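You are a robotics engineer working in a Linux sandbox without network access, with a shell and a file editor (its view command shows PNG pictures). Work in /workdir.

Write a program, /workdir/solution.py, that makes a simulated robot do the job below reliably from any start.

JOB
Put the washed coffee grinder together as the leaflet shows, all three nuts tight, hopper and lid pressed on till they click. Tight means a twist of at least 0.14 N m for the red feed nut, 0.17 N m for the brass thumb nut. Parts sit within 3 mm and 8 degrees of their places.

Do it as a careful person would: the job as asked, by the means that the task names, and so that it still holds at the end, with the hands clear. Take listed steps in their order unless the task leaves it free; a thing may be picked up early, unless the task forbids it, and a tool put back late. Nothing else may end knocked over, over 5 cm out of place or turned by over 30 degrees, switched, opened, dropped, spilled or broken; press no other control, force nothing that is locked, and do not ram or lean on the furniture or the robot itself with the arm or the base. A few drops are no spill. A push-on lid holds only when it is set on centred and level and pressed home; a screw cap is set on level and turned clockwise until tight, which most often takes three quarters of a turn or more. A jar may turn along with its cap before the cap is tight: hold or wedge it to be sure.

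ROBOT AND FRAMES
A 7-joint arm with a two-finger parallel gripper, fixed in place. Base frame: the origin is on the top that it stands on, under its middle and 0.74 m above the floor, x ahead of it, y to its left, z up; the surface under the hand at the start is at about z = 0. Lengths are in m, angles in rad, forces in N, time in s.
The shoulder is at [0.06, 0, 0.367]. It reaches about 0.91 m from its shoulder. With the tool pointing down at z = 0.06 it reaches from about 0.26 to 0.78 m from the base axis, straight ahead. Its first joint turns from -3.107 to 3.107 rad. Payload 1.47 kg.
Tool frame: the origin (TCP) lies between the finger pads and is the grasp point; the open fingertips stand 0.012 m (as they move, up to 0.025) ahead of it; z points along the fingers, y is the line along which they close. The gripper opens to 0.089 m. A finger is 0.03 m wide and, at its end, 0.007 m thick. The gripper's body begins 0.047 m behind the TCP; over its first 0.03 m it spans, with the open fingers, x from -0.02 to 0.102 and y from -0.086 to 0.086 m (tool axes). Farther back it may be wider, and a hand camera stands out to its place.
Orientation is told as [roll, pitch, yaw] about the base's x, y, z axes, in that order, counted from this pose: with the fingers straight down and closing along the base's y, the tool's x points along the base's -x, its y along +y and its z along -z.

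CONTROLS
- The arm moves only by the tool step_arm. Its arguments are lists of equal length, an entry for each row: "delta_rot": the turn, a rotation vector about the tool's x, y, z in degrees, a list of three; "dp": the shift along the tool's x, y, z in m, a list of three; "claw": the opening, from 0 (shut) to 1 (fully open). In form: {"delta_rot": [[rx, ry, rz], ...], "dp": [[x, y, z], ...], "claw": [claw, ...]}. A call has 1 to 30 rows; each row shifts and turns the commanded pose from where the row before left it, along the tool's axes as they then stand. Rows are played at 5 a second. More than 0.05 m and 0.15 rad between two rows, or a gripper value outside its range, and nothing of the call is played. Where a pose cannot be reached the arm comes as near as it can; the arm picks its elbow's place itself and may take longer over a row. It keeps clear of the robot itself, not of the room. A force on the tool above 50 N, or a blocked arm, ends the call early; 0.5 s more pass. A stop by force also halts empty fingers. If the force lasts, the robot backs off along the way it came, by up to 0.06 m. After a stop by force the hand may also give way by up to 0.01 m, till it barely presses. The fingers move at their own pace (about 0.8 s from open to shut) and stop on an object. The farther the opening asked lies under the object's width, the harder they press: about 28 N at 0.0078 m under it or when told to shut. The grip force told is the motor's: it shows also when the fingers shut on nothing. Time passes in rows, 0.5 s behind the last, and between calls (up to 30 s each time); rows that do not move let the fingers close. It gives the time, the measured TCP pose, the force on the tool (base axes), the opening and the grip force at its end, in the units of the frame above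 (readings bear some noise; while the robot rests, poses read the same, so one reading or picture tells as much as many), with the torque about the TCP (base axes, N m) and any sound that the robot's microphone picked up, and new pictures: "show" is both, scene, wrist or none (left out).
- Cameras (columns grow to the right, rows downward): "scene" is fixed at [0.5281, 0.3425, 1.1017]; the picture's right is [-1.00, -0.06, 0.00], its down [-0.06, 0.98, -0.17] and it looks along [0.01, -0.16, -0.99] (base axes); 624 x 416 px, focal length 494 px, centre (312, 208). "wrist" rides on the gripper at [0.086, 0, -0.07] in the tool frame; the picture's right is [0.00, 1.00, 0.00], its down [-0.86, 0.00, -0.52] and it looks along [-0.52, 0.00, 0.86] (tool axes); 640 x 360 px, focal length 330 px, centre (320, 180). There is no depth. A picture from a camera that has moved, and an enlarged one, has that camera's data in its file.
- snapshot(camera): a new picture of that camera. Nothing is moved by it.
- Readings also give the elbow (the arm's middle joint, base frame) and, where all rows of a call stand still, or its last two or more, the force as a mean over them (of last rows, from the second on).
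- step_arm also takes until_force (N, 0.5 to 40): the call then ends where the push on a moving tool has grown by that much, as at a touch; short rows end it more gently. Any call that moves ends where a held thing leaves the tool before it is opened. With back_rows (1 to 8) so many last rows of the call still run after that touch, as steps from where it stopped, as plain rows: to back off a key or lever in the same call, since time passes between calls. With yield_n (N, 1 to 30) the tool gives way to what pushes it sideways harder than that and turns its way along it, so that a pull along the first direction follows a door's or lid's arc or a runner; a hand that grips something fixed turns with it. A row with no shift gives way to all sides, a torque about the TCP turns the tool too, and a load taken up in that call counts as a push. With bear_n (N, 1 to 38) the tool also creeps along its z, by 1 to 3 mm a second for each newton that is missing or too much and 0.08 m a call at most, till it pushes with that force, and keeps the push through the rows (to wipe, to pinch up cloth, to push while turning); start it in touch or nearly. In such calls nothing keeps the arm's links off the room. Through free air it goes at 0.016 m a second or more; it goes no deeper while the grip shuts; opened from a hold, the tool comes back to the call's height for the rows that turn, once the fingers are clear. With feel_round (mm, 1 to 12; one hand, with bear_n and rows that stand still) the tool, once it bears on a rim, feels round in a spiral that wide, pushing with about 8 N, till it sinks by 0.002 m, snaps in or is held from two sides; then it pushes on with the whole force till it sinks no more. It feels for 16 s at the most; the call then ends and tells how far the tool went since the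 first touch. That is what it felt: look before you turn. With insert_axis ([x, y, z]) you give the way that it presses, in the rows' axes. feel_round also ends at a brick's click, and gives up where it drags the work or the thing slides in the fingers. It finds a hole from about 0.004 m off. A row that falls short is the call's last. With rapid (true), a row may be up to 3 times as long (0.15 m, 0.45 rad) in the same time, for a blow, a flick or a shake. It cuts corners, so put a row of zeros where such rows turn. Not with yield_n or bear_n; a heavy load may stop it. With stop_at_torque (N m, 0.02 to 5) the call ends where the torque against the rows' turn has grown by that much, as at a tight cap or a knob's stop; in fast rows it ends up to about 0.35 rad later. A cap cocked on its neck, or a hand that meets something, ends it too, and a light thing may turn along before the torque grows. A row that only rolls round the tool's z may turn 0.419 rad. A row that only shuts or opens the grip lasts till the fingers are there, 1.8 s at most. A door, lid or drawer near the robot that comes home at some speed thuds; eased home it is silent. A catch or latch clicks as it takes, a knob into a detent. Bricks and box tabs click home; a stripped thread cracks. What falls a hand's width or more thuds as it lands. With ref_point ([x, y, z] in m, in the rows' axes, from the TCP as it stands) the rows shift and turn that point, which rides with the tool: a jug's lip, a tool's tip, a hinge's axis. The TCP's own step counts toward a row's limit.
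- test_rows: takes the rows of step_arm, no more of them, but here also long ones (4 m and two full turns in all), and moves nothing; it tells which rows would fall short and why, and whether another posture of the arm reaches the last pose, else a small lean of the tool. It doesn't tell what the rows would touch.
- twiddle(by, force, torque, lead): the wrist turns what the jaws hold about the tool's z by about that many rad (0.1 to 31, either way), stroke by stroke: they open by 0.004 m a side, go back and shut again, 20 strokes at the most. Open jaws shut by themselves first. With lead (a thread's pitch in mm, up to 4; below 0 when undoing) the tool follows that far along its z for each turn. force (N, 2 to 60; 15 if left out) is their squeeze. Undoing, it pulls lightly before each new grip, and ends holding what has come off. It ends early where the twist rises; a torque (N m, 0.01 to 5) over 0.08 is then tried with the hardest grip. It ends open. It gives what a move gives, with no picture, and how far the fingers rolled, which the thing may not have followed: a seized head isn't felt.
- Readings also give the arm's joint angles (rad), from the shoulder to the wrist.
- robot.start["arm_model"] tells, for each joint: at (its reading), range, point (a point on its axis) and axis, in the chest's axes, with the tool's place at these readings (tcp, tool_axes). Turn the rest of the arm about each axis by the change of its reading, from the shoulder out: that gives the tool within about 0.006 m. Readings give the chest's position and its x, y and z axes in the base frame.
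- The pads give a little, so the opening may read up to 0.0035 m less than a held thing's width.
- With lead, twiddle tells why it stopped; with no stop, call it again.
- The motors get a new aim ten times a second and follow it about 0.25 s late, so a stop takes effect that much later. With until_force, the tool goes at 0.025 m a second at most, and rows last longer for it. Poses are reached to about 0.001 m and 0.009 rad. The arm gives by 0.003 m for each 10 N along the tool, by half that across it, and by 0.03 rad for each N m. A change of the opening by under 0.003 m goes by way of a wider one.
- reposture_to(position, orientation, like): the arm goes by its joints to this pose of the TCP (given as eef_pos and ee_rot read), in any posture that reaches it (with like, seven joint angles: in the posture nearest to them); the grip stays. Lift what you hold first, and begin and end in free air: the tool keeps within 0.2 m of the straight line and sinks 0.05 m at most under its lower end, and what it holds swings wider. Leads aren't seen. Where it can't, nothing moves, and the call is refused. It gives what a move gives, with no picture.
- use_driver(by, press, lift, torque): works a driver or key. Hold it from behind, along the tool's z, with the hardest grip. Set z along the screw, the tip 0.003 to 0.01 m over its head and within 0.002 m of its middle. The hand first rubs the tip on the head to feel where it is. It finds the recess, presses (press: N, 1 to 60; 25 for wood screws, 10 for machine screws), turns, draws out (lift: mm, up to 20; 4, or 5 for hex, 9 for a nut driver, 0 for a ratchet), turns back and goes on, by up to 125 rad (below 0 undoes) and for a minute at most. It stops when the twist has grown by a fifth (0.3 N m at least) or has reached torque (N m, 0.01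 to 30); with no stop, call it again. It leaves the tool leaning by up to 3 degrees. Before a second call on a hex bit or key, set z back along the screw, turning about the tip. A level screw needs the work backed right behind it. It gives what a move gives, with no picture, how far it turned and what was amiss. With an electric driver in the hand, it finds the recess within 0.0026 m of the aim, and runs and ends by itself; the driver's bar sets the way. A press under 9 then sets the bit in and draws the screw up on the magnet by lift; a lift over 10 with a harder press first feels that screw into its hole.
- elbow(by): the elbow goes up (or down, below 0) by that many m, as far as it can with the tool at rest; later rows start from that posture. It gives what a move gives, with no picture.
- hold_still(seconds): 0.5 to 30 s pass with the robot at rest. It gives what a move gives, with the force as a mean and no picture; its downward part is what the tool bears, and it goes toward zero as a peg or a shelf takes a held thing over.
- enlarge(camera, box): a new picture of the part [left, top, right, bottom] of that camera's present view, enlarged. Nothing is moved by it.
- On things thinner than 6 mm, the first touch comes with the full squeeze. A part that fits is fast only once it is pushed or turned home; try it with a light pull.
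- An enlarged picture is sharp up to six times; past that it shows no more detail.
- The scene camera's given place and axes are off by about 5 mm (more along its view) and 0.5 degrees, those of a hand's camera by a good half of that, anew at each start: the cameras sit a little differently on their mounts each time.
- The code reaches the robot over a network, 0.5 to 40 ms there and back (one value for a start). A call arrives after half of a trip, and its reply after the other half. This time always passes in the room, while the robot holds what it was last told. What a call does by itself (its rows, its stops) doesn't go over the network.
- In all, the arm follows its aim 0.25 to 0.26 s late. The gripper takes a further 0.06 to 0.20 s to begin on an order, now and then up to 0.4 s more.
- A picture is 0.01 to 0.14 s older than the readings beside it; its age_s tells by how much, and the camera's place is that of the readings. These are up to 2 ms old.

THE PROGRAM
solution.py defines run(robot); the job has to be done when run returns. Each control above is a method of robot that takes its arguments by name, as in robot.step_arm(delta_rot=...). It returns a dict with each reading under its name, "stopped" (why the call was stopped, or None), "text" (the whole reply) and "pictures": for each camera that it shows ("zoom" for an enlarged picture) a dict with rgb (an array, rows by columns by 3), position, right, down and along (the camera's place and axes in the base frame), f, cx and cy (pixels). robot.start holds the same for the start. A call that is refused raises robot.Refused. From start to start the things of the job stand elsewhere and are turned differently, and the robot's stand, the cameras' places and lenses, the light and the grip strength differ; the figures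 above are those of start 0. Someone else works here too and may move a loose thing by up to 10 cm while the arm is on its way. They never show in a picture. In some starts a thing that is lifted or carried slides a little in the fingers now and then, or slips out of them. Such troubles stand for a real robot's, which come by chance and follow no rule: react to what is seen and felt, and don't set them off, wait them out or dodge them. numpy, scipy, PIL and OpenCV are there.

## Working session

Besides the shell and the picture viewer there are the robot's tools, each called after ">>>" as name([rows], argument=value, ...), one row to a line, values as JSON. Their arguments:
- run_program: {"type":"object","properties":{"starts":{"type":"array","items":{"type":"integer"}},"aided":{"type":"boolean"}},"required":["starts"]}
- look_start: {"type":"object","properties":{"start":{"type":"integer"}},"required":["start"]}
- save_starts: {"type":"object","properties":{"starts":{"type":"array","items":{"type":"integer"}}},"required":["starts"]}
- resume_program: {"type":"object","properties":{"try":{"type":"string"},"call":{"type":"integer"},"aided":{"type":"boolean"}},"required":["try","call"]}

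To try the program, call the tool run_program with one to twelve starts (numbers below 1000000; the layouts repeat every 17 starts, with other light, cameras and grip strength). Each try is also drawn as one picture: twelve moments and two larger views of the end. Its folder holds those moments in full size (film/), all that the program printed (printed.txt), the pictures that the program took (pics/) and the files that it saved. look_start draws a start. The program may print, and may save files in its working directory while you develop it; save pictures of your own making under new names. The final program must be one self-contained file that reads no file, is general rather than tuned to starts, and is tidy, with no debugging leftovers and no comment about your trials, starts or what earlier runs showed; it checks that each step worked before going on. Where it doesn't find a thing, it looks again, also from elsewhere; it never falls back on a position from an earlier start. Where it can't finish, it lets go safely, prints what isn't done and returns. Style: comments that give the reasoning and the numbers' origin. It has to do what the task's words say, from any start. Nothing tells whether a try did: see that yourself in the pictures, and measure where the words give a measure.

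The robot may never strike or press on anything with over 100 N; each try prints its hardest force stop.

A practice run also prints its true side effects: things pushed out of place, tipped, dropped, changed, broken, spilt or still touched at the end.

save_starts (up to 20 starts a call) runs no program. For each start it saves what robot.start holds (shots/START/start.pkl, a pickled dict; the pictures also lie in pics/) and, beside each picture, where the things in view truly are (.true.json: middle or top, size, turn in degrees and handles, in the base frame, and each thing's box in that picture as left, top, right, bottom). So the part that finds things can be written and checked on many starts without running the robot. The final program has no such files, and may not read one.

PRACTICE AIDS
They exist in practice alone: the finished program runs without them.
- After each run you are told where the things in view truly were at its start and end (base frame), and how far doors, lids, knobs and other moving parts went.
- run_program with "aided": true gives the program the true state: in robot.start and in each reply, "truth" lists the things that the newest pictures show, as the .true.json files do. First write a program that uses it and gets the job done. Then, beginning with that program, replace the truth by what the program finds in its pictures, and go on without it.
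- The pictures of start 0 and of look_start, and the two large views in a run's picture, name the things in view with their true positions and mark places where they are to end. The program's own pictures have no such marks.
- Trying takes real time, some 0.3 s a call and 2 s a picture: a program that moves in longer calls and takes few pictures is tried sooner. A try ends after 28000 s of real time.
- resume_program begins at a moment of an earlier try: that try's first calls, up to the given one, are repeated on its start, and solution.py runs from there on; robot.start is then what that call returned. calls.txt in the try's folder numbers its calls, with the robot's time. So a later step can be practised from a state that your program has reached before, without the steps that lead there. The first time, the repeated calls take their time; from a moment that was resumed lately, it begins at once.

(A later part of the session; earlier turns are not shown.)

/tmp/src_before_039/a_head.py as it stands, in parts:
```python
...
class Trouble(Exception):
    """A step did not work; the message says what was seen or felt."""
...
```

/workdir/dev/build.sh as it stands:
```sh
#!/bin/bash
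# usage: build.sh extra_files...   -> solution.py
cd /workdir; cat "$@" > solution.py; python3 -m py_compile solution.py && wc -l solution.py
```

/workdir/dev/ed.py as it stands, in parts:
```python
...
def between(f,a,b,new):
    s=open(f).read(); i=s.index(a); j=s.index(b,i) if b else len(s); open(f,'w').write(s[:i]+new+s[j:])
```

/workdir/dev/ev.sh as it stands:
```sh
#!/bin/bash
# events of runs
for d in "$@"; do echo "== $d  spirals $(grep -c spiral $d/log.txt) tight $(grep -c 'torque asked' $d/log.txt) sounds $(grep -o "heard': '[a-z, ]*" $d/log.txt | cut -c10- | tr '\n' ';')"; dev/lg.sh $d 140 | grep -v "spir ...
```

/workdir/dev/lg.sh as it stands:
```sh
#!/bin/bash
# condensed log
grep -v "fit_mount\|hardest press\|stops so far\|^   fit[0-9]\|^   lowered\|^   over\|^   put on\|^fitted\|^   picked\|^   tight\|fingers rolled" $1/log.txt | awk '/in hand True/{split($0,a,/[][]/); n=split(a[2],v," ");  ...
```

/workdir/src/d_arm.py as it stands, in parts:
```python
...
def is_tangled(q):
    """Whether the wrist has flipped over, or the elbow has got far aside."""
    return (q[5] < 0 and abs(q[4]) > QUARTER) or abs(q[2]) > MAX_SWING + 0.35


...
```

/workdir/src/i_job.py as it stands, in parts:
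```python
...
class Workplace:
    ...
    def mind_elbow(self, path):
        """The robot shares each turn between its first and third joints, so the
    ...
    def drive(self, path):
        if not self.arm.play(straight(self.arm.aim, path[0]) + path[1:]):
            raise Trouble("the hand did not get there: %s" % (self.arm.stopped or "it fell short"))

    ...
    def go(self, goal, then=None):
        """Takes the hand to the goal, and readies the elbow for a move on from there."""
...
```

>>> run_program(starts=[215,216,217,218,219,220,221,222,223])

```text
start 215: the program ran to its end; ended at 1290 s after 687 calls; force stops 0; side effects: none; picture: runs/040_start215/film.png
truly, at the start (base frame, m): grinder base middle [0.431, -0.307, 0.068], turned 151.0 degrees; grounds sweeper middle [0.813, -0.355, 0.01], turned 101.0 degrees; cone burr middle [0.487, -0.178, 0.009], turned -141.0 degrees; spacer sleeve middle [0.431, 0.035, 0.01], turned 21.0 degrees; spacer sleeve middle [0.36, -0.165, 0.01], turned -71.0 degrees; burr carrier middle [0.697, -0.463, 0.017], turned 102.0 degrees; ring burr middle [0.725, -0.271, 0.011], turned -67.0 degrees; throat plate middle [0.597, -0.209, 0.011], turned 56.0 degrees; orange scale ring middle [0.263, -0.193, 0.007], turned 5.0 degrees; grounds chute middle [0.182, -0.084, 0.016], turned 84.0 degrees; red feed nut middle [0.524, -0.437, 0.01], turned -160.0 degrees; brass thumb nut middle [0.439, -0.053, 0.008], turned 111.0 degrees; brass thumb nut middle [0.311, 0.15, 0.008], turned -24.0 degrees; bean hopper middle [0.363, -0.029, 0.034], turned 29.0 degrees; grinder lid middle [0.326, 0.056, 0.013], turned 28.0 degrees; leaflet middle [0.455, -0.656, 0.133], turned 136.0 degrees
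truly, at the end (base frame, m): grinder base middle [0.431, -0.307, 0.068], turned 151.0 degrees; burr carrier middle [0.43, -0.309, 0.099], turned 151.0 degrees; throat plate middle [0.43, -0.308, 0.127], turned -29.0 degrees; orange scale ring middle [0.43, -0.308, 0.129], turned 6.0 degrees; grounds chute middle [0.463, -0.251, 0.054], turned 151.0 degrees; brass thumb nut middle [0.483, -0.338, 0.13], turned 84.0 degrees; brass thumb nut middle [0.378, -0.28, 0.13], turned -105.0 degrees; bean hopper middle [0.43, -0.308, 0.162], turned -16.0 degrees; grinder lid middle [0.429, -0.309, 0.203], turned -31.0 degrees

start 216: the program ran to its end; ended at 1208 s after 631 calls; force stops 0; side effects: none; picture: runs/040_start216/film.png
truly, at the start (base frame, m): grinder base middle [0.375, -0.121, 0.068], turned -48.0 degrees; grounds sweeper middle [0.268, -0.224, 0.01], turned 68.0 degrees; cone burr middle [0.666, -0.356, 0.009], turned -37.0 degrees; spacer sleeve middle [0.439, -0.01, 0.01], turned 106.0 degrees; spacer sleeve middle [0.413, 0.035, 0.01], turned 153.0 degrees; burr carrier middle [0.593, -0.178, 0.017], turned -10.0 degrees; ring burr middle [0.716, -0.255, 0.011], turned -166.0 degrees; throat plate middle [0.521, -0.311, 0.011], turned 117.0 degrees; orange scale ring middle [0.171, -0.078, 0.007], turned -157.0 degrees; grounds chute middle [0.363, 0.101, 0.016], turned -15.0 degrees; red feed nut middle [0.5, -0.115, 0.01], turned -63.0 degrees; brass thumb nut middle [0.312, 0.132, 0.008], turned 47.0 degrees; brass thumb nut middle [0.285, -0.038, 0.008], turned -45.0 degrees; bean hopper middle [0.313, 0.034, 0.034], turned 167.0 degrees; grinder lid middle [0.169, 0.167, 0.013], turned 157.0 degrees
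truly, at the end (base frame, m): grinder base middle [0.375, -0.121, 0.068], turned -47.0 degrees; burr carrier middle [0.376, -0.12, 0.099], turned -47.0 degrees; ring burr middle [0.376, -0.119, 0.105], turned 132.0 degrees; throat plate middle [0.376, -0.12, 0.127], turned 132.0 degrees; orange scale ring middle [0.376, -0.119, 0.129], turned 171.0 degrees; grounds chute middle [0.327, -0.165, 0.054], turned -47.0 degrees; brass thumb nut middle [0.417, -0.164, 0.13], turned -52.0 degrees; brass thumb nut middle [0.336, -0.076, 0.13], turned 157.0 degrees; bean hopper middle [0.376, -0.12, 0.162], turned 164.0 degrees; grinder lid middle [0.376, -0.12, 0.202], turned 139.0 degrees

start 217: the program ran to its end; ended at 1289 s after 698 calls; force stops 0; side effects: none; picture: runs/040_start217/film.png
truly, at the start (base frame, m): grinder base middle [0.45, -0.169, 0.068], turned -28.0 degrees; grounds sweeper middle [0.443, -0.34, 0.01], turned 26.0 degrees; cone burr middle [0.592, -0.102, 0.009], turned 132.0 degrees; spacer sleeve middle [0.338, -0.081, 0.01], turned 13.0 degrees; spacer sleeve middle [0.317, 0.126, 0.01], turned -177.0 degrees; burr carrier middle [0.682, -0.325, 0.017], turned -18.0 degrees; ring burr middle [0.734, -0.482, 0.011], turned 140.0 degrees; throat plate middle [0.568, -0.452, 0.011], turned -23.0 degrees; orange scale ring middle [0.328, 0.02, 0.007], turned 144.0 degrees; grounds chute middle [0.328, -0.343, 0.016], turned -163.0 degrees; red feed nut middle [0.834, -0.297, 0.01], turned -96.0 degrees; brass thumb nut middle [0.209, -0.271, 0.008], turned -69.0 degrees; brass thumb nut middle [0.546, -0.078, 0.008], turned -177.0 degrees; bean hopper middle [0.208, 0.123, 0.034], turned -148.0 degrees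; grinder lid middle [0.45, 0.028, 0.013], turned -40.0 degrees
truly, at the end (base frame, m): grinder base middle [0.45, -0.169, 0.068], turned -28.0 degrees; spacer sleeve middle [0.398, -0.139, 0.08], turned 1.0 degrees; burr carrier middle [0.45, -0.168, 0.099], turned -28.0 degrees; throat plate middle [0.45, -0.167, 0.127], turned -28.0 degrees; orange scale ring middle [0.451, -0.167, 0.129], turned 116.0 degrees; grounds chute middle [0.419, -0.227, 0.054], turned -28.0 degrees; brass thumb nut middle [0.503, -0.196, 0.13], turned -58.0 degrees; brass thumb nut middle [0.397, -0.139, 0.13], turned 102.0 degrees; bean hopper middle [0.45, -0.167, 0.162], turned 154.0 degrees; grinder lid middle [0.45, -0.167, 0.202], turned -65.0 degrees

start 218: the program ran to its end; ended at 1178 s after 610 calls; force stops 0; side effects: none; picture: runs/040_start218/film.png
truly, at the start (base frame, m): grinder base middle [0.396, -0.308, 0.068], turned 33.0 degrees; grounds sweeper middle [0.602, -0.5, 0.01], turned 14.0 degrees; cone burr middle [0.532, -0.128, 0.009], turned -39.0 degrees; spacer sleeve middle [0.577, -0.115, 0.01], turned -137.0 degrees; spacer sleeve middle [0.469, 0.002, 0.01], turned 174.0 degrees; burr carrier middle [0.657, -0.34, 0.017], turned -175.0 degrees; ring burr middle [0.451, -0.445, 0.011], turned -52.0 degrees; throat plate middle [0.566, -0.203, 0.011], turned 44.0 degrees; orange scale ring middle [0.321, -0.129, 0.007], turned 134.0 degrees; grounds chute middle [0.258, -0.231, 0.016], turned 30.0 degrees; red feed nut middle [0.754, -0.4, 0.01], turned 78.0 degrees; brass thumb nut middle [0.337, -0.022, 0.008], turned 77.0 degrees; brass thumb nut middle [0.418, -0.071, 0.008], turned 50.0 degrees; bean hopper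 middle [0.19, 0.127, 0.034], turned -7.0 degrees; grinder lid middle [0.264, 0.075, 0.013], turned -130.0 degrees; leaflet middle [0.368, -0.615, 0.133], turned 132.0 degrees
truly, at the end (base frame, m): grinder base middle [0.396, -0.308, 0.068], turned 34.0 degrees; burr carrier middle [0.395, -0.307, 0.099], turned -146.0 degrees; throat plate middle [0.394, -0.307, 0.127], turned 33.0 degrees; orange scale ring middle [0.395, -0.307, 0.129], turned 122.0 degrees; grounds chute middle [0.432, -0.362, 0.054], turned 34.0 degrees; brass thumb nut middle [0.445, -0.273, 0.13], turned 90.0 degrees; brass thumb nut middle [0.345, -0.34, 0.13], turned 75.0 degrees; bean hopper middle [0.394, -0.307, 0.162], turned -64.0 degrees; grinder lid middle [0.394, -0.307, 0.202], turned 173.0 degrees

start 219: the program ran to its end; ended at 1186 s after 634 calls; force stops 0; side effects: none; picture: runs/040_start219/film.png
truly, at the start (base frame, m): grinder base middle [0.452, -0.236, 0.068], turned 33.0 degrees; grounds sweeper middle [0.361, -0.036, 0.01], turned -34.0 degrees; cone burr middle [0.663, -0.444, 0.009], turned 66.0 degrees; spacer sleeve middle [0.26, -0.292, 0.01], turned -167.0 degrees; spacer sleeve middle [0.471, -0.089, 0.01], turned 166.0 degrees; burr carrier middle [0.644, -0.265, 0.017], turned 23.0 degrees; ring burr middle [0.629, -0.521, 0.011], turned 164.0 degrees; throat plate middle [0.55, -0.43, 0.011], turned 54.0 degrees; grounds chute middle [0.429, 0.014, 0.016], turned -49.0 degrees; red feed nut middle [0.556, -0.15, 0.01], turned 158.0 degrees; brass thumb nut middle [0.263, -0.051, 0.008], turned -32.0 degrees; brass thumb nut middle [0.334, 0.111, 0.008], turned -8.0 degrees; bean hopper middle [0.5, -0.009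, 0.034], turned -39.0 degrees; grinder lid middle [0.212, 0.004, 0.013], turned -173.0 degrees
truly, at the end (base frame, m): grinder base middle [0.452, -0.236, 0.068], turned 33.0 degrees; burr carrier middle [0.451, -0.235, 0.099], turned 33.0 degrees; throat plate middle [0.451, -0.235, 0.127], turned 33.0 degrees; orange scale ring middle [0.451, -0.234, 0.129], turned 9.0 degrees; grounds chute middle [0.487, -0.291, 0.054], turned 33.0 degrees; brass thumb nut middle [0.4, -0.267, 0.13], turned 27.0 degrees; brass thumb nut middle [0.501, -0.202, 0.13], turned -14.0 degrees; bean hopper middle [0.451, -0.235, 0.162], turned -67.0 degrees; grinder lid middle [0.451, -0.234, 0.203], turned 160.0 degrees

start 220: the program ran to its end; ended at 1235 s after 664 calls; force stops 0; side effects: none; picture: runs/040_start220/film.png
truly, at the start (base frame, m): grinder base middle [0.501, 0.122, 0.068], turned -177.0 degrees; grounds sweeper middle [0.618, 0.303, 0.01], turned 11.0 degrees; cone burr middle [0.594, 0.233, 0.009], turned 106.0 degrees; spacer sleeve middle [0.756, 0.265, 0.01], turned 77.0 degrees; spacer sleeve middle [0.613, 0.053, 0.01], turned -118.0 degrees; burr carrier middle [0.716, 0.183, 0.017], turned -168.0 degrees; ring burr middle [0.859, 0.185, 0.011], turned -126.0 degrees; throat plate middle [0.749, 0.081, 0.011], turned -167.0 degrees; orange scale ring middle [0.457, -0.039, 0.007], turned 175.0 degrees; grounds chute middle [0.342, 0.19, 0.016], turned 79.0 degrees; red feed nut middle [0.622, -0.048, 0.01], turned 153.0 degrees; brass thumb nut middle [0.408, 0.227, 0.008], turned 151.0 degrees; brass thumb nut middle [0.387, 0.312, 0.008], turned 44.0 degrees; bean hopper middle [0.34, 0.116, 0.034], turned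 -157.0 degrees; grinder lid middle [0.198, 0.091, 0.013], turned -173.0 degrees; leaflet middle [0.756, -0.219, 0.133], turned -180.0 degrees
truly, at the end (base frame, m): grinder base middle [0.501, 0.122, 0.068], turned -177.0 degrees; burr carrier middle [0.502, 0.12, 0.099], turned -176.0 degrees; throat plate middle [0.501, 0.12, 0.127], turned -176.0 degrees; orange scale ring middle [0.501, 0.12, 0.129], turned -166.0 degrees; grounds chute middle [0.497, 0.187, 0.054], turned -177.0 degrees; brass thumb nut middle [0.561, 0.124, 0.13], turned 31.0 degrees; brass thumb nut middle [0.441, 0.117, 0.13], turned -19.0 degrees; bean hopper middle [0.501, 0.12, 0.162], turned -163.0 degrees; grinder lid middle [0.501, 0.12, 0.202], turned 170.0 degrees

start 221: the program ran to its end; ended at 1267 s after 668 calls; force stops 0; side effects: none; picture: runs/040_start221/film.png
truly, at the start (base frame, m): grinder base middle [0.371, 0.076, 0.068], turned 91.0 degrees; grounds sweeper middle [0.544, 0.2, 0.01], turned 5.0 degrees; cone burr middle [0.615, 0.178, 0.009], turned -43.0 degrees; spacer sleeve middle [0.458, 0.223, 0.01], turned -65.0 degrees; spacer sleeve middle [0.366, 0.218, 0.01], turned -15.0 degrees; burr carrier middle [0.507, 0.041, 0.017], turned 107.0 degrees; ring burr middle [0.842, 0.0, 0.011], turned 112.0 degrees; throat plate middle [0.681, 0.007, 0.011], turned 109.0 degrees; orange scale ring middle [0.444, -0.115, 0.007], turned -146.0 degrees; grounds chute middle [0.409, -0.041, 0.016], turned 111.0 degrees; red feed nut middle [0.691, 0.17, 0.01], turned 111.0 degrees; brass thumb nut middle [0.219, 0.128, 0.008], turned -148.0 degrees; brass thumb nut middle [0.204, -0.045, 0.008], turned 1.0 degrees; bean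 hopper middle [0.203, 0.299, 0.034], turned -81.0 degrees; grinder lid middle [0.294, 0.217, 0.013], turned -6.0 degrees
truly, at the end (base frame, m): grinder base middle [0.371, 0.076, 0.068], turned 91.0 degrees; spacer sleeve middle [0.37, 0.015, 0.08], turned -74.0 degrees; burr carrier middle [0.37, 0.075, 0.099], turned -89.0 degrees; ring burr middle [0.37, 0.075, 0.105], turned 92.0 degrees; throat plate middle [0.37, 0.076, 0.127], turned 90.0 degrees; orange scale ring middle [0.37, 0.076, 0.129], turned -115.0 degrees; grounds chute middle [0.437, 0.076, 0.054], turned 91.0 degrees; brass thumb nut middle [0.37, 0.016, 0.13], turned -124.0 degrees; brass thumb nut middle [0.369, 0.136, 0.13], turned 83.0 degrees; bean hopper middle [0.37, 0.076, 0.162], turned -126.0 degrees; grinder lid middle [0.37, 0.076, 0.202], turned -48.0 degrees

start 222: the program ran to its end; ended at 1786 s after 1011 calls; force stops 0; side effects: none; picture: runs/040_start222/film.png
truly, at the start (base frame, m): grinder base middle [0.408, -0.287, 0.068], turned -140.0 degrees; grounds sweeper middle [0.275, -0.402, 0.01], turned 87.0 degrees; cone burr middle [0.542, -0.234, 0.009], turned -140.0 degrees; spacer sleeve middle [0.498, -0.2, 0.01], turned -111.0 degrees; spacer sleeve middle [0.198, -0.226, 0.01], turned -80.0 degrees; burr carrier middle [0.568, -0.367, 0.017], turned -105.0 degrees; ring burr middle [0.683, -0.473, 0.011], turned 11.0 degrees; throat plate middle [0.524, -0.51, 0.011], turned 136.0 degrees; orange scale ring middle [0.271, -0.252, 0.007], turned 174.0 degrees; grounds chute middle [0.209, 0.013, 0.016], turned 16.0 degrees; red feed nut middle [0.613, -0.264, 0.01], turned -42.0 degrees; brass thumb nut middle [0.479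, -0.084, 0.008], turned 79.0 degrees; brass thumb nut middle [0.3, 0.02, 0.008], turned 147.0 degrees; bean hopper middle [0.353, -0.182, 0.034], turned 48.0 degrees; grinder lid middle [0.394, -0.053, 0.013], turned -2.0 degrees
truly, at the end (base frame, m): grinder base middle [0.408, -0.287, 0.068], turned -140.0 degrees; spacer sleeve middle [0.362, -0.327, 0.08], turned -40.0 degrees; burr carrier middle [0.408, -0.288, 0.099], turned 40.0 degrees; throat plate middle [0.408, -0.288, 0.127], turned -140.0 degrees; orange scale ring middle [0.409, -0.287, 0.129], turned -55.0 degrees; grounds chute middle [0.365, -0.237, 0.054], turned -140.0 degrees; brass thumb nut middle [0.454, -0.249, 0.13], turned 113.0 degrees; brass thumb nut middle [0.363, -0.326, 0.13], turned 145.0 degrees; bean hopper middle [0.408, -0.288, 0.162], turned 119.0 degrees; grinder lid middle [0.408, -0.288, 0.202], turned -23.0 degrees

start 223: the program ran to its end; ended at 1207 s after 610 calls; force stops 0; side effects: none; picture: runs/040_start223/film.png
truly, at the start (base frame, m): grinder base middle [0.338, -0.27, 0.068], turned 42.0 degrees; grounds sweeper middle [0.538, -0.063, 0.01], turned -21.0 degrees; cone burr middle [0.504, -0.163, 0.009], turned -174.0 degrees; spacer sleeve middle [0.603, -0.085, 0.01], turned 101.0 degrees; spacer sleeve middle [0.65, -0.16, 0.01], turned -117.0 degrees; burr carrier middle [0.606, -0.264, 0.017], turned -37.0 degrees; ring burr middle [0.676, -0.408, 0.011], turned 12.0 degrees; throat plate middle [0.776, -0.311, 0.011], turned -45.0 degrees; orange scale ring middle [0.367, -0.008, 0.007], turned -167.0 degrees; grounds chute middle [0.303, 0.055, 0.016], turned 18.0 degrees; red feed nut middle [0.664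, -0.221, 0.01], turned 144.0 degrees; brass thumb nut middle [0.382, -0.1, 0.008], turned -63.0 degrees; brass thumb nut middle [0.42, 0.108, 0.008], turned -116.0 degrees; bean hopper middle [0.5, 0.036, 0.034], turned 40.0 degrees; grinder lid middle [0.192, 0.17, 0.013], turned -117.0 degrees
truly, at the end (base frame, m): grinder base middle [0.338, -0.27, 0.068], turned 42.0 degrees; spacer sleeve middle [0.381, -0.229, 0.08], turned -120.0 degrees; burr carrier middle [0.337, -0.269, 0.099], turned 42.0 degrees; ring burr middle [0.337, -0.269, 0.105], turned 42.0 degrees; throat plate middle [0.337, -0.268, 0.127], turned -138.0 degrees; orange scale ring middle [0.337, -0.269, 0.129], turned 145.0 degrees; grounds chute middle [0.382, -0.318, 0.054], turned 42.0 degrees; brass thumb nut middle [0.292, -0.309, 0.13], turned -178.0 degrees; brass thumb nut middle [0.381, -0.229, 0.13], turned -94.0 degrees; bean hopper middle [0.337, -0.268, 0.162], turned -7.0 degrees; grinder lid middle [0.337, -0.268, 0.202], turned -180.0 degrees
```

```bash
cd /workdir; dev/ev.sh runs/040_* | cut -c1-170; grep -c "is assembled" runs/040_*/log.txt; cat runs/040_start222/printed.txt | tail -20
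```

```text
== runs/040_start215  spirals 6 tight 3 sounds snap;snap;
== runs/040_start216  spirals 2 tight 3 sounds snap;snap;
   MOVED grinder lid [179.38 178.16] -> [170.42 164.72] #14
   MOVED grinder lid [170.42 164.72] -> [179.39 178.16] #22
   MOVED grinder lid [179.4  178.16] -> [170.6  164.57] #39
   MOVED orange scale ring [181.07 -67.29] -> [172.91 -84.19] #39
   in hand True moved [ 0.32  0.08 -1.64] r[ 0.06 -1.72  0.4 ]
   MOVED burr carrier [ 592.75 -178.88] -> [ 593.11 -111.17] #292
== runs/040_start217  spirals 2 tight 3 sounds snap;snap;
   width 15.5 for 27.6
   width 15.5 for 27.6
grounds chute: the fingers did not close on it
   examined fit8 grounds chute  2 pics [ 253.64 -398.23   13.81] on base [ -65. -296.] tilt 0 foot 0.0 t101
   OFF #179 [-3.28  2.16 -7.16] 0.010 F [-0.2  0.3  0.7] [-0.36  1.49  0.02  0.8   0.28  0.18 -0.36]
== runs/040_start218  spirals 2 tight 3 sounds snap;snap;
   in hand True moved [-1.74 -0.04  1.54] r[ 0.17 -0.48 -0.01]
== runs/040_start219  spirals 2 tight 3 sounds thud;snap;snap;
grounds chute: it has slipped out of the fingers
   examined fit11 grounds chute  2 pics [433.53  38.91  13.81] on base [133. 240.] tilt 0 foot 0.0 t110
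   in hand True moved [-1.24 -0.25  3.6 ] r[ 0.19 -2.83 -0.33]
   OFF #325 [ 4.07 -3.13  7.79] 0.011 F [-0.7  0.6  2.2] [-0.66  1.02 -0.12  1.14  0.12  0.68  0.03]
== runs/040_start220  spirals 5 tight 3 sounds snap;snap;
   in hand True moved [-1.73 -0.01 -0.34] r[-0.02 -0.92  0.  ]
== runs/040_start221  spirals 2 tight 3 sounds snap;snap;
   width 8.3 for 21.0
   width 8.3 for 21.0
grounds sweeper: the fingers did not close on it
   examined fit19 grounds sweeper  2 pics [553.23 266.37   6.48] on base [ 189. -186.] tilt 0 foot 0.0 t169
   in hand True moved [-0.48  0.04  1.23] r[-0.04 -0.05  0.14]
   in hand True moved [-1.87  0.03  1.75] r[-0.05 -0.83  0.02]
== runs/040_start222  spirals 5 tight 3 sounds thud;snap;snap;
   width 15.3 for 27.6
grounds chute: the fingers no longer hold it
     > t123.0 z 136.3 w 15.3 stopped in row 1: the held thing left the tool; the commanded pose is now the measured one 
   examined fit14 grounds chute  2 pics [  76.15 -479.39   14.73] on base [377. -72.] tilt 91 foot 0.6 t141
   in hand True moved [ 1.3  -0.55  0.87] r[-0.35 -0.2  -1.48]
   set down tilt 90 t175 wall 148 #117 p [  39.8 -431.5  123.2] err [ 1.2   0.82 -0.3 ] w 48.8 F [-0.2  0.  -0.4] tw 0.8 lean -0.0 q7 -1.0
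   examined fit17 grounds chute  2 pics [  42.9  -433.68   15.23] on base [ 372. -128.] tilt 91 foot 1.2 t188
   in hand True moved [ 0.37 -0.57  1.59] r[-0.48 -1.36 -0.67]
   ARM ROOM 25 #145 [-1.48  0.48 -0.04  1.99  0.04  1.06  0.03]
   ARM ROOM 20 #146 [-1.49  0.44 -0.06  2.05  0.17  1.02  0.2 ]
   set down tilt 90 t232 wall 192 #151 p [ 101.  -407.2  127.6] err [-1.1  0.8  0.4] w 49.5 F [ 0.3 -0.3 -1.4] tw -0.8 lean -0.4 q7 0.4
   examined fit20 grounds chute  2 pics [ 100.55 -413.42   13.19] on base [ 315. -106.] tilt 90 foot -0.8 t253
   in hand True moved [-2.31 -0.51  1.45] r[ 1.11 -4.78 -0.68]
   set down tilt 6 t294 wall 235 #186 p [ 161.1 -372.4  120.9] err [ 0.19  0.12 -0.1 ] w 48.5 F [ 0.7 -1.4  0.4] tw 1.5 lean -0.6 q7 -0.7
   examined fit23 grounds chute  2 pics [ 146.1  -373.32   13.81] on base [ 255. -107.] tilt 0 foot 0.0 t308
     > t332.2 z 138.7 w 16.0 stopped in row 5: the held thing left the tool; the commanded pose is now the measured one 
grounds chute: it has slipped out of the fingers
   examined fit27 grounds chute  2 pics [ 181.54 -371.37   17.38] on base [227. -85.] tilt 131 foot 1.1 t353
   in hand True moved [1.17 0.45 1.91] r[-0.22 -0.74 -0.81]
   set down tilt 28 t400 wall 305 #253 p [  40.8 -354.   122.1] err [-1.3  0.7  0.4] w 39.2 F [-0.2 -0.5  0.5] tw -1.6 lean 1.2 q7 2.9
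   examined fit30 grounds chute  2 pics [  26.84 -352.38   13.81] on base [ 331. -200.] tilt 0 foot 0.0 t425
   in hand True moved [-0.4  -0.05  2.89] r[-0.01 -0.89 -0.09]
grounds sweeper: it has slipped out of the fingers
grounds sweeper: it is not to be seen on its seat
   examined fit50 grounds sweeper  2 pics [ 332.15 -390.17    6.48] on base [125.  27.] tilt 0 foot 0.0 t588
     > t1080.3 z 131.7 w 32.2 the held thing left the tool; the commanded pose is now the measured one 
ring burr: it has slipped out of the fingers
   examined fit101 ring burr  2 pics [ 648.33 -448.04    9.71] on base [-77. 278.] tilt 0 foot 0.0 t1100
== runs/040_start223  spirals 0 tight 3 sounds snap;snap;
   width 18.7 for 30.5
cone burr: the fingers no longer hold it
     > t170.8 z 119.0 w 18.7 stopped in row 1: the held thing left the tool; the commanded pose is now the measured one 
   examined fit23 cone burr  2 pics [ 501.7  -157.07    7.5 ] on base [197. -28.] tilt 0 foot 0.0 t186
   UNFOLDED t419 wall 336 #220 p [ 322.1 -165.4  370. ] err [0. 0. 0.] w 29.6 F [-0.3 -0.6 -0.9] tw 0.0 lean 0.0 q7 0.0
     > t844.1 z 121.1 w 12.3 stopped in row 5: the held thing left the tool; the commanded pose is now the measured one 
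brass thumb nut: it has slipped out of the fingers
   examined fit78 brass thumb nut  2 pics [418.68 106.39   9.24] on base [313. 223.] tilt 0 foot 0.0 t865
runs/040_start215/log.txt:1
runs/040_start216/log.txt:1
runs/040_start217/log.txt:1
runs/040_start218/log.txt:1
runs/040_start219/log.txt:1
runs/040_start220/log.txt:1
runs/040_start221/log.txt:1
runs/040_start222/log.txt:1
runs/040_start223/log.txt:1
```

```bash
cd /workdir; grep -n -B12 -A8 "UNFOLDED" runs/040_start223/log.txt | cut -c1-220; grep -h "swung" runs/040_*/log.txt | awk '{t=$3+0; g=$4+0; d=g-t; if(d<0)d=-d; n++; if(d>0.15){b++; print}} END{print n,b}'
```

```text
66-   fit35 fit_in_hand share 0.93 delta [-0.11  0.02  0.09] r[-0.05 -0.05  0.  ] 
67-   in hand True moved [-0.23  0.01  0.18] r[-0.05 -0.09 -0.  ]
68-   over t255 [  0.34   0.23 123.79] r[  0.09  -0.3  -75.17] F [ 0.3  0.  -0.5]
69-   lowered t257 [ -0.18   0.41 114.79] r[  0.07  -0.07 -74.71] F [ 0.  -0.7  0.1]
70-   fit36 see_on_seat share 0.88 delta [ 0.06 -0.38  7.26] r[ 0.   -0.05  0.  ] 
71-   put on t261 wall 208 #204 p [ 337.2 -268.9  176.5] err [ 0.2  -0.38 -0.  ] w 27.6 F [-0.5  0.6  0.4] tw -0.1 lean 0.0 q7 0.1
72-     > t328.0 z 141.1 w 32.4  {'fingers rolled': 18.5, 'strokes': 7}
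73-     > t396.7 z 137.7 w 32.4  {'fingers rolled': 18.85, 'strokes': 7}
74-     > t409.3 z 137.5 w 32.4 the twist at the wrist rose to the torque asked for {'fingers rolled': 0.192, 'strokes': 2}
75-   fit37 see_on_seat share 0.83 delta [ 0.34 -0.19 -0.08] r[ 0.34 -0.18  0.  ] 
76-   tight t414 wall 333 #217 p [ 336.5 -268.1  183.4] err [ 0.3   0.1  -0.36] w 32.4 F [-0.2 -0.1 -0.2] tw -0.2 lean -0.0 q7 0.1
77-fitted: red feed nut
78:   UNFOLDED t419 wall 336 #220 p [ 322.1 -165.4  370. ] err [0. 0. 0.] w 29.6 F [-0.3 -0.6 -0.9] tw 0.0 lean 0.0 q7 0.0
79-   fit38 measure share 0.91 delta [ 0.13 -0.07  0.  ] r[0. 0. 0.] 
80-   fit39 measure share 0.96 delta [ 0.04 -0.01  0.  ] r[ 0.  0. -0.] 
81-   fit40 fit_in_hand share 0.83 delta [ 0.01 -0.01 -0.01] r[ 0.01 -0.07 -0.  ] 
82-   picked spacer sleeve t437 wall 348 #234 p [602.1 -84.3 123.5] err [-0.83  1.08  1.5 ] w 17.8 F [-0.9 -0.2  0.3] tw -0.1 lean 0.0 q7 0.2
83-   fit41 fit_base share 0.69 delta [-0.06  0.04  0.  ] r[ 0.   -0.   -0.11] 
84-   fit42 fit_in_hand share 0.75 delta [-0.04 -0.01  0.03] r[ 0.05 -0.    0.  ] 
85-   in hand True moved [-0.1  -0.01  0.09] r[ 0.1  -0.01 -0.  ]
86-   over t447 [-60.18   0.05 138.29] r[   0.24   -0.19 -104.97] F [-0.1 -0.1 -0.2]
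   swung to 0.00: -0.42 room 238 err [-0.05  0.07 -0.07]
   swung to 0.00: -0.45 room 240 err [-0.18  0.53 -0.17]
   swung to 0.00: -0.39 room 238 err [-0.35 -0.11  0.13]
   swung to 0.00: -0.23 room 182 err [-0.11 -0.12 -0.18]
   swung to 0.00: -0.39 room 111 err [-0.17 -0.01 -0.1 ]
61 5
```

```bash
cd /workdir; python3 - <<'E'
exec(open('/workdir/dev/ed.py').read())
i='src/i_job.py'
between(i,'        while not is_tangled(self.arm.joints):','    def go(self','''        if path is None:
            raise Trouble("there is no clear way for the hand")
        while path:
            rows = self.mind_elbow(path)
            if is_tangled(self.arm.joints):
                break
            if not rows:
                raise Trouble("the arm has no room to go on")
            self.drive(path[:rows])
            path = path[rows:]
        return not is_tangled(self.arm.joints)

''')
E
cat src/b_shapes.py src/c_parts.py; cat dev/x_drop.py
```

```text
# ----------------------------------------------------------------- shapes

class Outline:
    """A polygon (mm) with a fast test for points well inside it."""
    CELL = 0.1

    def __init__(self, corners):
        self.corners = np.array(corners, float)
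        self.mask = None

    def contains(self, u, v, grow):
        if self.mask is None:
            self.origin = self.corners.min(0) - 1
            cells = (self.corners - self.origin) / self.CELL
            mask = np.zeros(cells.max(0).astype(int)[::-1] + 11, np.uint8)
            cv2.fillPoly(mask, [np.round(cells).astype(np.int32)], 1)
            change = cv2.dilate if grow else cv2.erode
            self.mask = change(mask, np.ones((5, 5), np.uint8)).astype(bool)
        h, w = self.mask.shape
        col = np.clip((u - self.origin[0]) / self.CELL + 0.5, 0, w - 1).astype(int)
        row = np.clip((v - self.origin[1]) / self.CELL + 0.5, 0, h - 1).astype(int)
        return self.mask[row, col]


def line(a, b, step):
    """Points along a straight edge, each with the edge's direction."""
    a, b = np.asarray(a, float), np.asarray(b, float)
    length = norm(b - a)
    n = int(length / step + 0.37)
    along = (np.arange(n) + 0.5) / max(n, 1)
    return np.hstack([a + np.outer(along, b - a),
                      np.tile((b - a) / max(length, 1e-9), (n, 1))])


class Lathe:
    """A profile of (radius, height) points, turned about an upright axis.
    A point with a third entry is a corner too soft to show as an edge."""

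    def __init__(self, profile, x=0.0, cut=False):
        self.sharp = [p for p in profile if len(p) == 2 and p[0] > 0]
        self.profile = np.array([p[:2] for p in profile], float)
        self.outline = Outline([(r if r > 0 else -1, z) for r, z in self.profile])
        self.x, self.cut = x, cut

    def contains(self, p):
        return self.outline.contains(np.hypot(p[..., 0] - self.x, p[..., 1]),
                                     p[..., 2], self.cut)

    def creases(self, step):
        found = []
        for r, z in self.sharp:
            n = max(20, int(2 * np.pi * r / step + 0.37))
            a = np.arange(n) * 2 * np.pi / n
            c, s = np.cos(a), np.sin(a)
            found.append(np.c_[r * c + self.x, r * s, np.full(n, z), -s, c, np.zeros(n)])
        return found

    def contours(self, eye, step):
        """Where the line of sight grazes a wall, the wall shows an edge too."""
        found = []
        away = np.hypot(eye[0] - self.x, eye[1]) + 1e-9
        bearing = np.arctan2(eye[1], eye[0] - self.x)
        for (r0, z0), (r1, z1) in zip(self.profile, self.profile[1:]):
            if z1 - z0 > 1.5 and r0 > 0 and not self.cut:
                cosine = (r0 + (r1 - r0) / (z1 - z0) * (eye[2] - z0)) / away
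                if abs(cosine) < 0.98:
                    for a in bearing + np.array([1, -1]) * np.arccos(cosine):
                        c, s = np.cos(a), np.sin(a)
                        found.append(line((r0 * c + self.x, r0 * s, z0),
                                          (r1 * c + self.x, r1 * s, z1), step))
        return found


class Prism:
    """An outline drawn out from lo to hi: upward, or along x for a (y, z) one."""

    def __init__(self, corners, lo, hi, along_x=False, cut=False):
        self.outline, self.lo, self.hi, self.cut = Outline(corners), lo, hi, cut
        self.order = [1, 2, 0] if along_x else [0, 1, 2]

    def contains(self, p):
        u, v, w = (p[..., i] for i in self.order)
        slack = 0.2 if self.cut else -0.2
        return ((w > self.lo - slack) & (w < self.hi + slack)
                & self.outline.contains(u, v, self.cut))

    def contours(self, eye, step):
        return []

    def creases(self, step):
        back, found = np.argsort(self.order), []
        corners = self.outline.corners
        for a, b in zip(corners, np.roll(corners, 1, 0)):
            for p, q in ((np.r_[a, self.lo], np.r_[b, self.lo]),
                         (np.r_[a, self.hi], np.r_[b, self.hi]),
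                         (np.r_[a, self.lo], np.r_[a, self.hi])):
                found.append(line(p[back], q[back], step))
        return found


def box(x0, x1, y0, y1, z0, z1, cut=False):
    return Prism([(x0, y0), (x1, y0), (x1, y1), (x0, y1)], z0, z1, cut=cut)


class Shape:
    """Solids and cuts, given in mm; the methods speak metres."""

    def __init__(self, *solids):
        self.solids = solids
        self.lumps = [np.vstack(s.creases(4.0) + s.contours(np.array([1e3, 0, 0]), 4.0))[:, :3] * MM
                      for s in solids if not s.cut]
        self.points = np.vstack(self.lumps)
        self.lo, self.hi = self.points.min(0), self.points.max(0)
        self.height = self.hi[2]
        self.radius = np.hypot(*self.points[:, :2].T).max()
        self.step = max(0.8, self.radius / MM / 50)
        edges = np.vstack([e for s in solids for e in s.creases(self.step)])
        # A true edge has the solid right beside it, which a cut's need not.
        around = 0.7 * np.array(list(itertools.product((-1, 1), repeat=3)))
        self.creases = edges[self.contains(edges[:, None, :3] + around).any(1)]
        self.sketches = {}
        grid = np.stack(np.meshgrid(*np.linspace(self.lo, self.hi, 30).T), -1).reshape(-1, 3)
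        self.weight = grid[self.contains(grid / MM)].mean(0)  # its centre of gravity

    def contains(self, p):
        inside = np.zeros(p.shape[:-1], bool)
        for s in self.solids:
            inside = inside & ~s.contains(p) if s.cut else inside | s.contains(p)
        return inside

    def hides(self, points, eye):
        """Which of the points have the shape between them and the eye."""
        p, ray = points / MM, eye / MM - points / MM
        ray /= np.linalg.norm(ray, axis=1, keepdims=True)
        safe = np.where(np.abs(ray) < 1e-9, 1e-9, ray)
        t0, t1 = (self.lo / MM - 1 - p) / safe, (self.hi / MM + 1 - p) / safe
        near = np.maximum(np.minimum(t0, t1).max(1), 0.4)
        far = np.maximum(t0, t1).min(1)
        hidden, meets = np.zeros(len(p), bool), far > near
        if meets.any():
            t = near[meets, None] + (far - near)[meets, None] * np.linspace(0, 1, 36) ** 1.5
            hidden[meets] = self.contains(p[meets, None] + t[..., None] * ray[meets, None]).any(1)
        return hidden

    def edges(self, eye, most=2000):
        """Points and directions of the edges that show from the eye."""
        e = np.vstack([self.creases]
                      + [e for s in self.solids for e in s.contours(eye / MM, self.step)])
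        e = e[::1 + len(e) // most]
        e = e[~self.hides(e[:, :3] * MM, eye)]
        return e[:, :3] * MM, e[:, 3:]

    def sketch(self, eye):
        """Fewer edges, as seen from about that way, kept for the next search."""
        way = tuple(np.round(5 * eye / norm(eye)))
        if way not in self.sketches:
            self.sketches[way] = self.edges(np.array(way) / 8, most=280)
        return self.sketches[way]


# ------------------------------------------------------------------ parts
# Sizes are in mm, measured in close pictures from the hand camera. Each part's
# origin is under its axis, at its foot. The base's x runs through its studs,
# and its pocket is on the -y side.

def stud(x, top):
    return Lathe([(0, 68, 0), (3.92, 68, 0), (3.92, top - 1.2, 0), (3.0, top), (0, top)], x)


def tube(radius, bore, height, outer_chamfer, inner_chamfer):
    return Lathe([(bore, 0), (radius, 0), (radius, height - outer_chamfer),
                  (radius - outer_chamfer, height), (bore + inner_chamfer, height),
                  (bore, height - inner_chamfer, 0)])


def square_hole(height):
    return box(-4.85, 4.85, -4.85, 4.85, -1, height, cut=True)


def stud_holes(radius, height):
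    return [Lathe([(0, 0), (radius, 0, 0), (radius, height), (0, height)], x, cut=True)
            for x in (-60, 60)]


def vane(turn):
    corners = np.array([(-23.9, -1, 0), (23.9, -1, 0), (23.9, 1, 0), (-23.9, 1, 0)])
    return Prism((corners @ rot(UP * turn).T)[:, :2], 1, 8.6)


BASE = Shape(
    box(-79.2, 79.2, -44.35, 54.1, 0, 65.2),  # as its rounded edges appear
    Lathe([(26.5, 68, 0), (29.9, 68, 0), (29.9, 81.4, 0), (29.5, 81.8), (26.5, 81.8)]),
    stud(-60, 136.2), stud(60, 136.2), stud(0, 122.1), box(-4.43, 4.43, -4.43, 4.43, 68, 107.3),
    box(-17.7, 17.7, -57.8, -44, 34, 55.7), box(-12.55, 12.55, -54.6, -48.5, 36, 55.7, cut=True))
CHUTE_SIDE = [(18.25, 18), (18.25, 32.2), (-1.6, 32.2), (-19.6, 14.1), (-19.6, 0), (-13.7, 0),
              (4.3, 18)]
CHUTE = Shape(
    Prism(CHUTE_SIDE, 11.1, 13.8, along_x=True), Prism(CHUTE_SIDE, -13.8, -11.1, along_x=True),
    Prism([(18.25, 18), (18.25, 20.9), (2.4, 20.9), (-19.6, 0.3), (-13.7, 0), (4.3, 18)],
          -11.1, 11.1, along_x=True),
    box(-11.9, 11.9, 11.85, 16.7, 0, 19))
SWEEPER = Shape(Lathe([(0, 0), (24.7, 0), (24.7, 2.9), (10.5, 2.9), (10.5, 20), (0, 20)]),
                vane(np.pi / 4), vane(-np.pi / 4), square_hole(20))
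CONE = Shape(Lathe([(0, 0), (15.25, 0), (15.25, 7.6), (9.7, 18), (0, 18)]), square_hole(18))
RED_NUT = Shape(tube(10.76, 4.3, 19, 0.9, 0.7))
SLEEVE = Shape(tube(8.93, 4.62, 20, 0.5, 0.4))
CARRIER = Shape(
    Lathe([(19.1, 0), (29.05, 0), (29.05, 21.9), (24.36, 21.9), (24.36, 11.4), (19.1, 11.4)]),
    box(-5.2, 5.2, 23, 35, 11.4, 21.9, cut=True), box(-5.2, 5.2, -35, -23, 11.4, 21.9, cut=True),
    box(27, 71.6, -11.8, 11.8, 7.9, 17.5), box(-71.6, -27, -11.8, 11.8, 7.9, 17.5),
    *[Lathe([(0, 17.5, 0), (8.7, 17.5, 0), (8.7, 34), (0, 34)], x) for x in (-60, 60)],
    *stud_holes(4.67, 34))
RING_BURR = Shape(Lathe([(16, 0, 0), (22.45, 0), (22.45, 21.8), (18.9, 21.8), (13.9, 6)]),
                  box(-3.5, 3.5, 21, 28.1, 2.5, 8.8), box(-3.5, 3.5, -28.1, -21, 2.5, 8.8))
PLATE = Shape(
    Lathe([(17.3, 0), (29, 0), (29, 5), (21.4, 5), (21.4, 21.8), (17.9, 21.8), (17.3, 20.8, 0)]),
    box(27, 71.9, -11.9, 11.9, 0, 5.2), box(-71.9, -27, -11.9, 11.9, 0, 5.2),
    *stud_holes(4.53, 5.2))
BRASS_NUT = Shape(Lathe([(4.17, 0, 0), (8.5, 0), (8.5, 4.9, 0), (12.4, 4.9), (12.4, 15),
                         (11.4, 16), (4.97, 16), (4.17, 15.2, 0)]))
SCALE_RING = Shape(tube(28, 22.33, 13, 0.7, 1.1))
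HOPPER = Shape(Lathe([(13.6, 0), (17, 0), (17, 10, 0), (22, 10), (22, 14), (28.1, 30, 0),
                      (28.1, 68), (25.1, 68), (25.1, 30, 0), (13.6, 14)]))
LID = Shape(Lathe([(0, 0), (23, 0), (24.5, 7.2, 0), (28.96, 7.2), (28.96, 11), (7.95, 12, 0),
                   (9.3, 24.2), (7.54, 26), (0, 26)]))
# The leaflet is a board that leans back by 30 degrees over a flat foot, its
# lower edge at -y. Only its face's edges show well.
LEAFLET = Shape(Prism([(-96.5, 1), (-94, 0), (56.5, 262), (54, 264)], -210, 210, along_x=True),
                box(-210, 210, -94, 96.5, 0, 1))
FACE = np.array([(-210, -96.5, 1), (210, -96.5, 1), (210, 54, 264), (-210, 54, 264)])
LEAFLET.creases = np.vstack([line(a, b, 5) for a, b in zip(FACE, np.roll(FACE, 1, 0))])


ANY_WAY = np.arange(24) * WHOLE / 24
ACROSS, ALONG = np.array([0, HALF]), np.array([QUARTER, -QUARTER])
ASKEW = np.add.outer(ACROSS, [-0.55, -0.3, 0, 0.3, 0.55]).ravel()  # as far as the arms allow


class Grip:
    """One way to hold a part, in mm: how wide it is there, and how high over
    its foot the fingertips end and the pads bear. ways are the hand's
    headings, from the part's x."""

    def __init__(self, width, tips, bears, ways=ANY_WAY):
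        self.width, self.tips, self.bears, self.ways = width * MM, tips * MM, bears * MM, ways


class Kind:
    """What there is to know about one kind of part; lengths are given in mm.

    core: the radius of its widest round patch, seen from above
    period: the turn after which it looks the same; 0 if it is round
    hue: log(red / blue) and log(red / green), less those of the table
    grips: the first is for fitting it, any others for fetching it
    seats: its places on the base, as (x, y, z of its foot)
    entry: how high over its seat it meets its stud, shaft or socket
    lies: the other ways in which it can come to rest (those in which its centre
        of gravity is lowest), in degrees about its x, or about its x and y"""

    def __init__(self, name, shape, core, period, hue, grips=(), seats=(), entry=0, lies=()):
        self.name, self.shape, self.period, self.grips = name, shape, period, grips
        self.hue, self.core, self.entry = np.array(hue), core * MM, entry * MM
        self.seats = [pose(np.array(seat) * MM) for seat in seats]
        self.rests = [set_on(shape, pose(axes=rot(np.radians(np.r_[turn, 0, 0][:3]))))
                      for turn in (0,) + tuple(lies)]


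def foot_of(shape, T):
    return apply(T, shape.points)[:, 2].min()


def set_on(shape, T):
    """The pose, raised or lowered till the shape touches the table."""
    return shifted(T, -UP * foot_of(shape, T))


REVERSIBLE = (RED_NUT, SLEEVE, SCALE_RING)  # alike at both ends
THREADED, CLICKING = (RED_NUT, BRASS_NUT), (HOPPER, LID)
GRINDER = Kind("grinder base", BASE, 62, WHOLE, (0.3, 0.16))
STEPS = [  # in the leaflet's order
    Kind("grounds chute", CHUTE, 17, WHOLE, (0.23, 0.12),
         [Grip(27.6, 20, 27, ALONG), Grip(37, 2, 16, ACROSS)], [(0, -66, 38)], 18,
         [135, -85, 180, (0, 90), (0, -90)]),
    Kind("grounds sweeper", SWEEPER, 25, QUARTER, (0.45, 0.2),
         [Grip(21, 10, 18), Grip(49.4, 1.5, 2)], [(0, 0, 70)], 52, [130, 180]),
    Kind("cone burr", CONE, 15, QUARTER, (0.05, 0.03),
         [Grip(30.5, 1.5, 6.5)], [(0, 0, 90)], 32, [118, 180, 90]),
    Kind("red feed nut", RED_NUT, 11, 0, (0.93, 0.7),
         [Grip(21.5, 4, 13)], [(0, 0, 108)], 14, [90]),
    Kind("spacer sleeve", SLEEVE, 9, 0, (0.21, 0.11),
         [Grip(17.9, 5, 14)], [(-60, 0, 70), (60, 0, 70)], 66, [90]),
    Kind("burr carrier", CARRIER, 29, HALF, (0.3, 0.13),
         [Grip(57.5, 6, 15, ASKEW)], [(0, 0, 82)], 46, [149, 180, 90]),
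    Kind("ring burr", RING_BURR, 23, HALF, (0.1, 0.06),
         [Grip(45, 12, 19)], [(0, 0, 94)], 34, [180, (0, 90)]),
    Kind("throat plate", PLATE, 29, HALF, (0.3, 0.15),
         [Grip(42.8, 7, 16), Grip(58, 1.5, 3, ASKEW)], [(0, 0, 116)], 20, [180, 114]),
    Kind("brass thumb nut", BRASS_NUT, 12.4, 0, (1.2, 0.33),
         [Grip(24.8, 4, 12)], [(-60, 0, 121.5), (60, 0, 121.5)], 15, [180, 90, 51]),
    Kind("orange scale ring", SCALE_RING, 28, 0, (0.8, 0.38),
         [Grip(56, 2, 9)], [(0, 0, 121.5)], 17, [90]),
    Kind("bean hopper", HOPPER, 28, 0, (0.45, 0.21),
         [Grip(56.2, 40, 54)], [(0, 0, 128.5)], 10, [73, 90, 180]),
    Kind("grinder lid", LID, 29, 0, (0.32, 0.16),
         [Grip(18.6, 13.5, 23), Grip(57.9, 3, 9)], [(0, 0, 189.5)], 7, [145, 180])]


# experiment: lets parts go over the grinder, saves what that looks like (run aided)
_RNG=np.random.default_rng(); _DROPS={}; _FIRST=_RNG.integers(0,11); _bring=Assembly.bring; _ND=[0]; _TRUTH=[None]
_cg=Counted.__getattr__
def _ga(s,n):
    v=_cg(s,n)
    if n not in('enlarge','snapshot'): return v
    def f(**k):
        r=v(**k); _TRUTH[0]=r.get('truth'); return r
    return f
Counted.__getattr__=_ga
def _drop(self,seat):
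    kind=self.held.kind
    if STEPS.index(kind)<_FIRST*(_FIRST>1) or _DROPS.get(kind,0)>=1+(kind.shape in(SLEEVE,BRASS_NUT)) or self.arm.reply['time_s']>2300: return _bring(self,seat)
    _DROPS[kind]=_DROPS.get(kind,0)+1
    over=max(kind.entry+0.025,BASE.height+0.015-seat[2,3]); place=self.placing(seat)
    off=_RNG.normal(0,_RNG.choice([.003,.008,.025]),2)
    if kind.shape is CHUTE: off=(self.base[:3,:3]@[_RNG.choice([-.04,.04]),.066+_RNG.uniform(-.03,.03),0])[:2]
    self.go(shifted(self.goal_for(place,over),[*off,0]))
    self.arm.opening=self.held.grip.width+.006; self.arm.play([self.arm.aim]*6)
    held=self.held; self.held=None; aim=self.arm.aim
    self.arm.move(shifted(aim,.03*UP))
    top=max(apply(T,s.points)[:,2].max() for s,T in self.grinder())
    pics=[]; tr=[]
    for _ in itertools.islice(self.viewpoints(self.base[:3,3]+(top-.02)*UP,.235),4):
        pics.append(self.eyes.hand_view(self.base[:3,3]+(top-.02)*UP+.09*np.vstack([np.eye(3),-np.eye(3)])))
        t=_TRUTH[0]; t=t.get('things',t) if isinstance(t,dict) else t
        tr+=[x for x in (t or []) if x['name']==kind.name]
    _ND[0]+=1
    pickle.dump(dict(kind=kind.name,base=self.base,fitted=[(t.kind.name,t.pose) for t in self.fitted],truth=tr,
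        pics=[dict(rgb=p.rgb,camera=p.camera,f=p.f,centre=p.centre,hidden=p.hidden,tool=p.tool,width=self.arm.width) for p in pics]),open('drop%02d.pkl'%_ND[0],'wb'))
    print('DROP',_ND[0],kind.name,off*1e3,{str((apply(inv(self.base),x['centre'])*1e3).round())+' tilt %s'%x.get('tilt') for x in tr})
    where=aim@held.pose; self.lost[kind]=where[:3,3]
    if apart(where,self.base@seat)<.03: self.confirm(kind,seat); raise Trouble('fell into place')
    raise Trouble('dropped')
Assembly.bring=_drop
ATTEMPTS=9
_search=search
def search(*a):
    r=_search(*a); print('   search',['%.2f %s t%.0f'%(w,(apply(inv(JOB[0].base)@T,a[0].shape.weight)*1e3).round(),np.degrees(tilt_of(T))) for w,T in r[:4]]); return r
```

```bash
cd /workdir; dev/build.sh src/*.py dev/dbg.py dev/x_drop.py
```

```text
2674 solution.py
```

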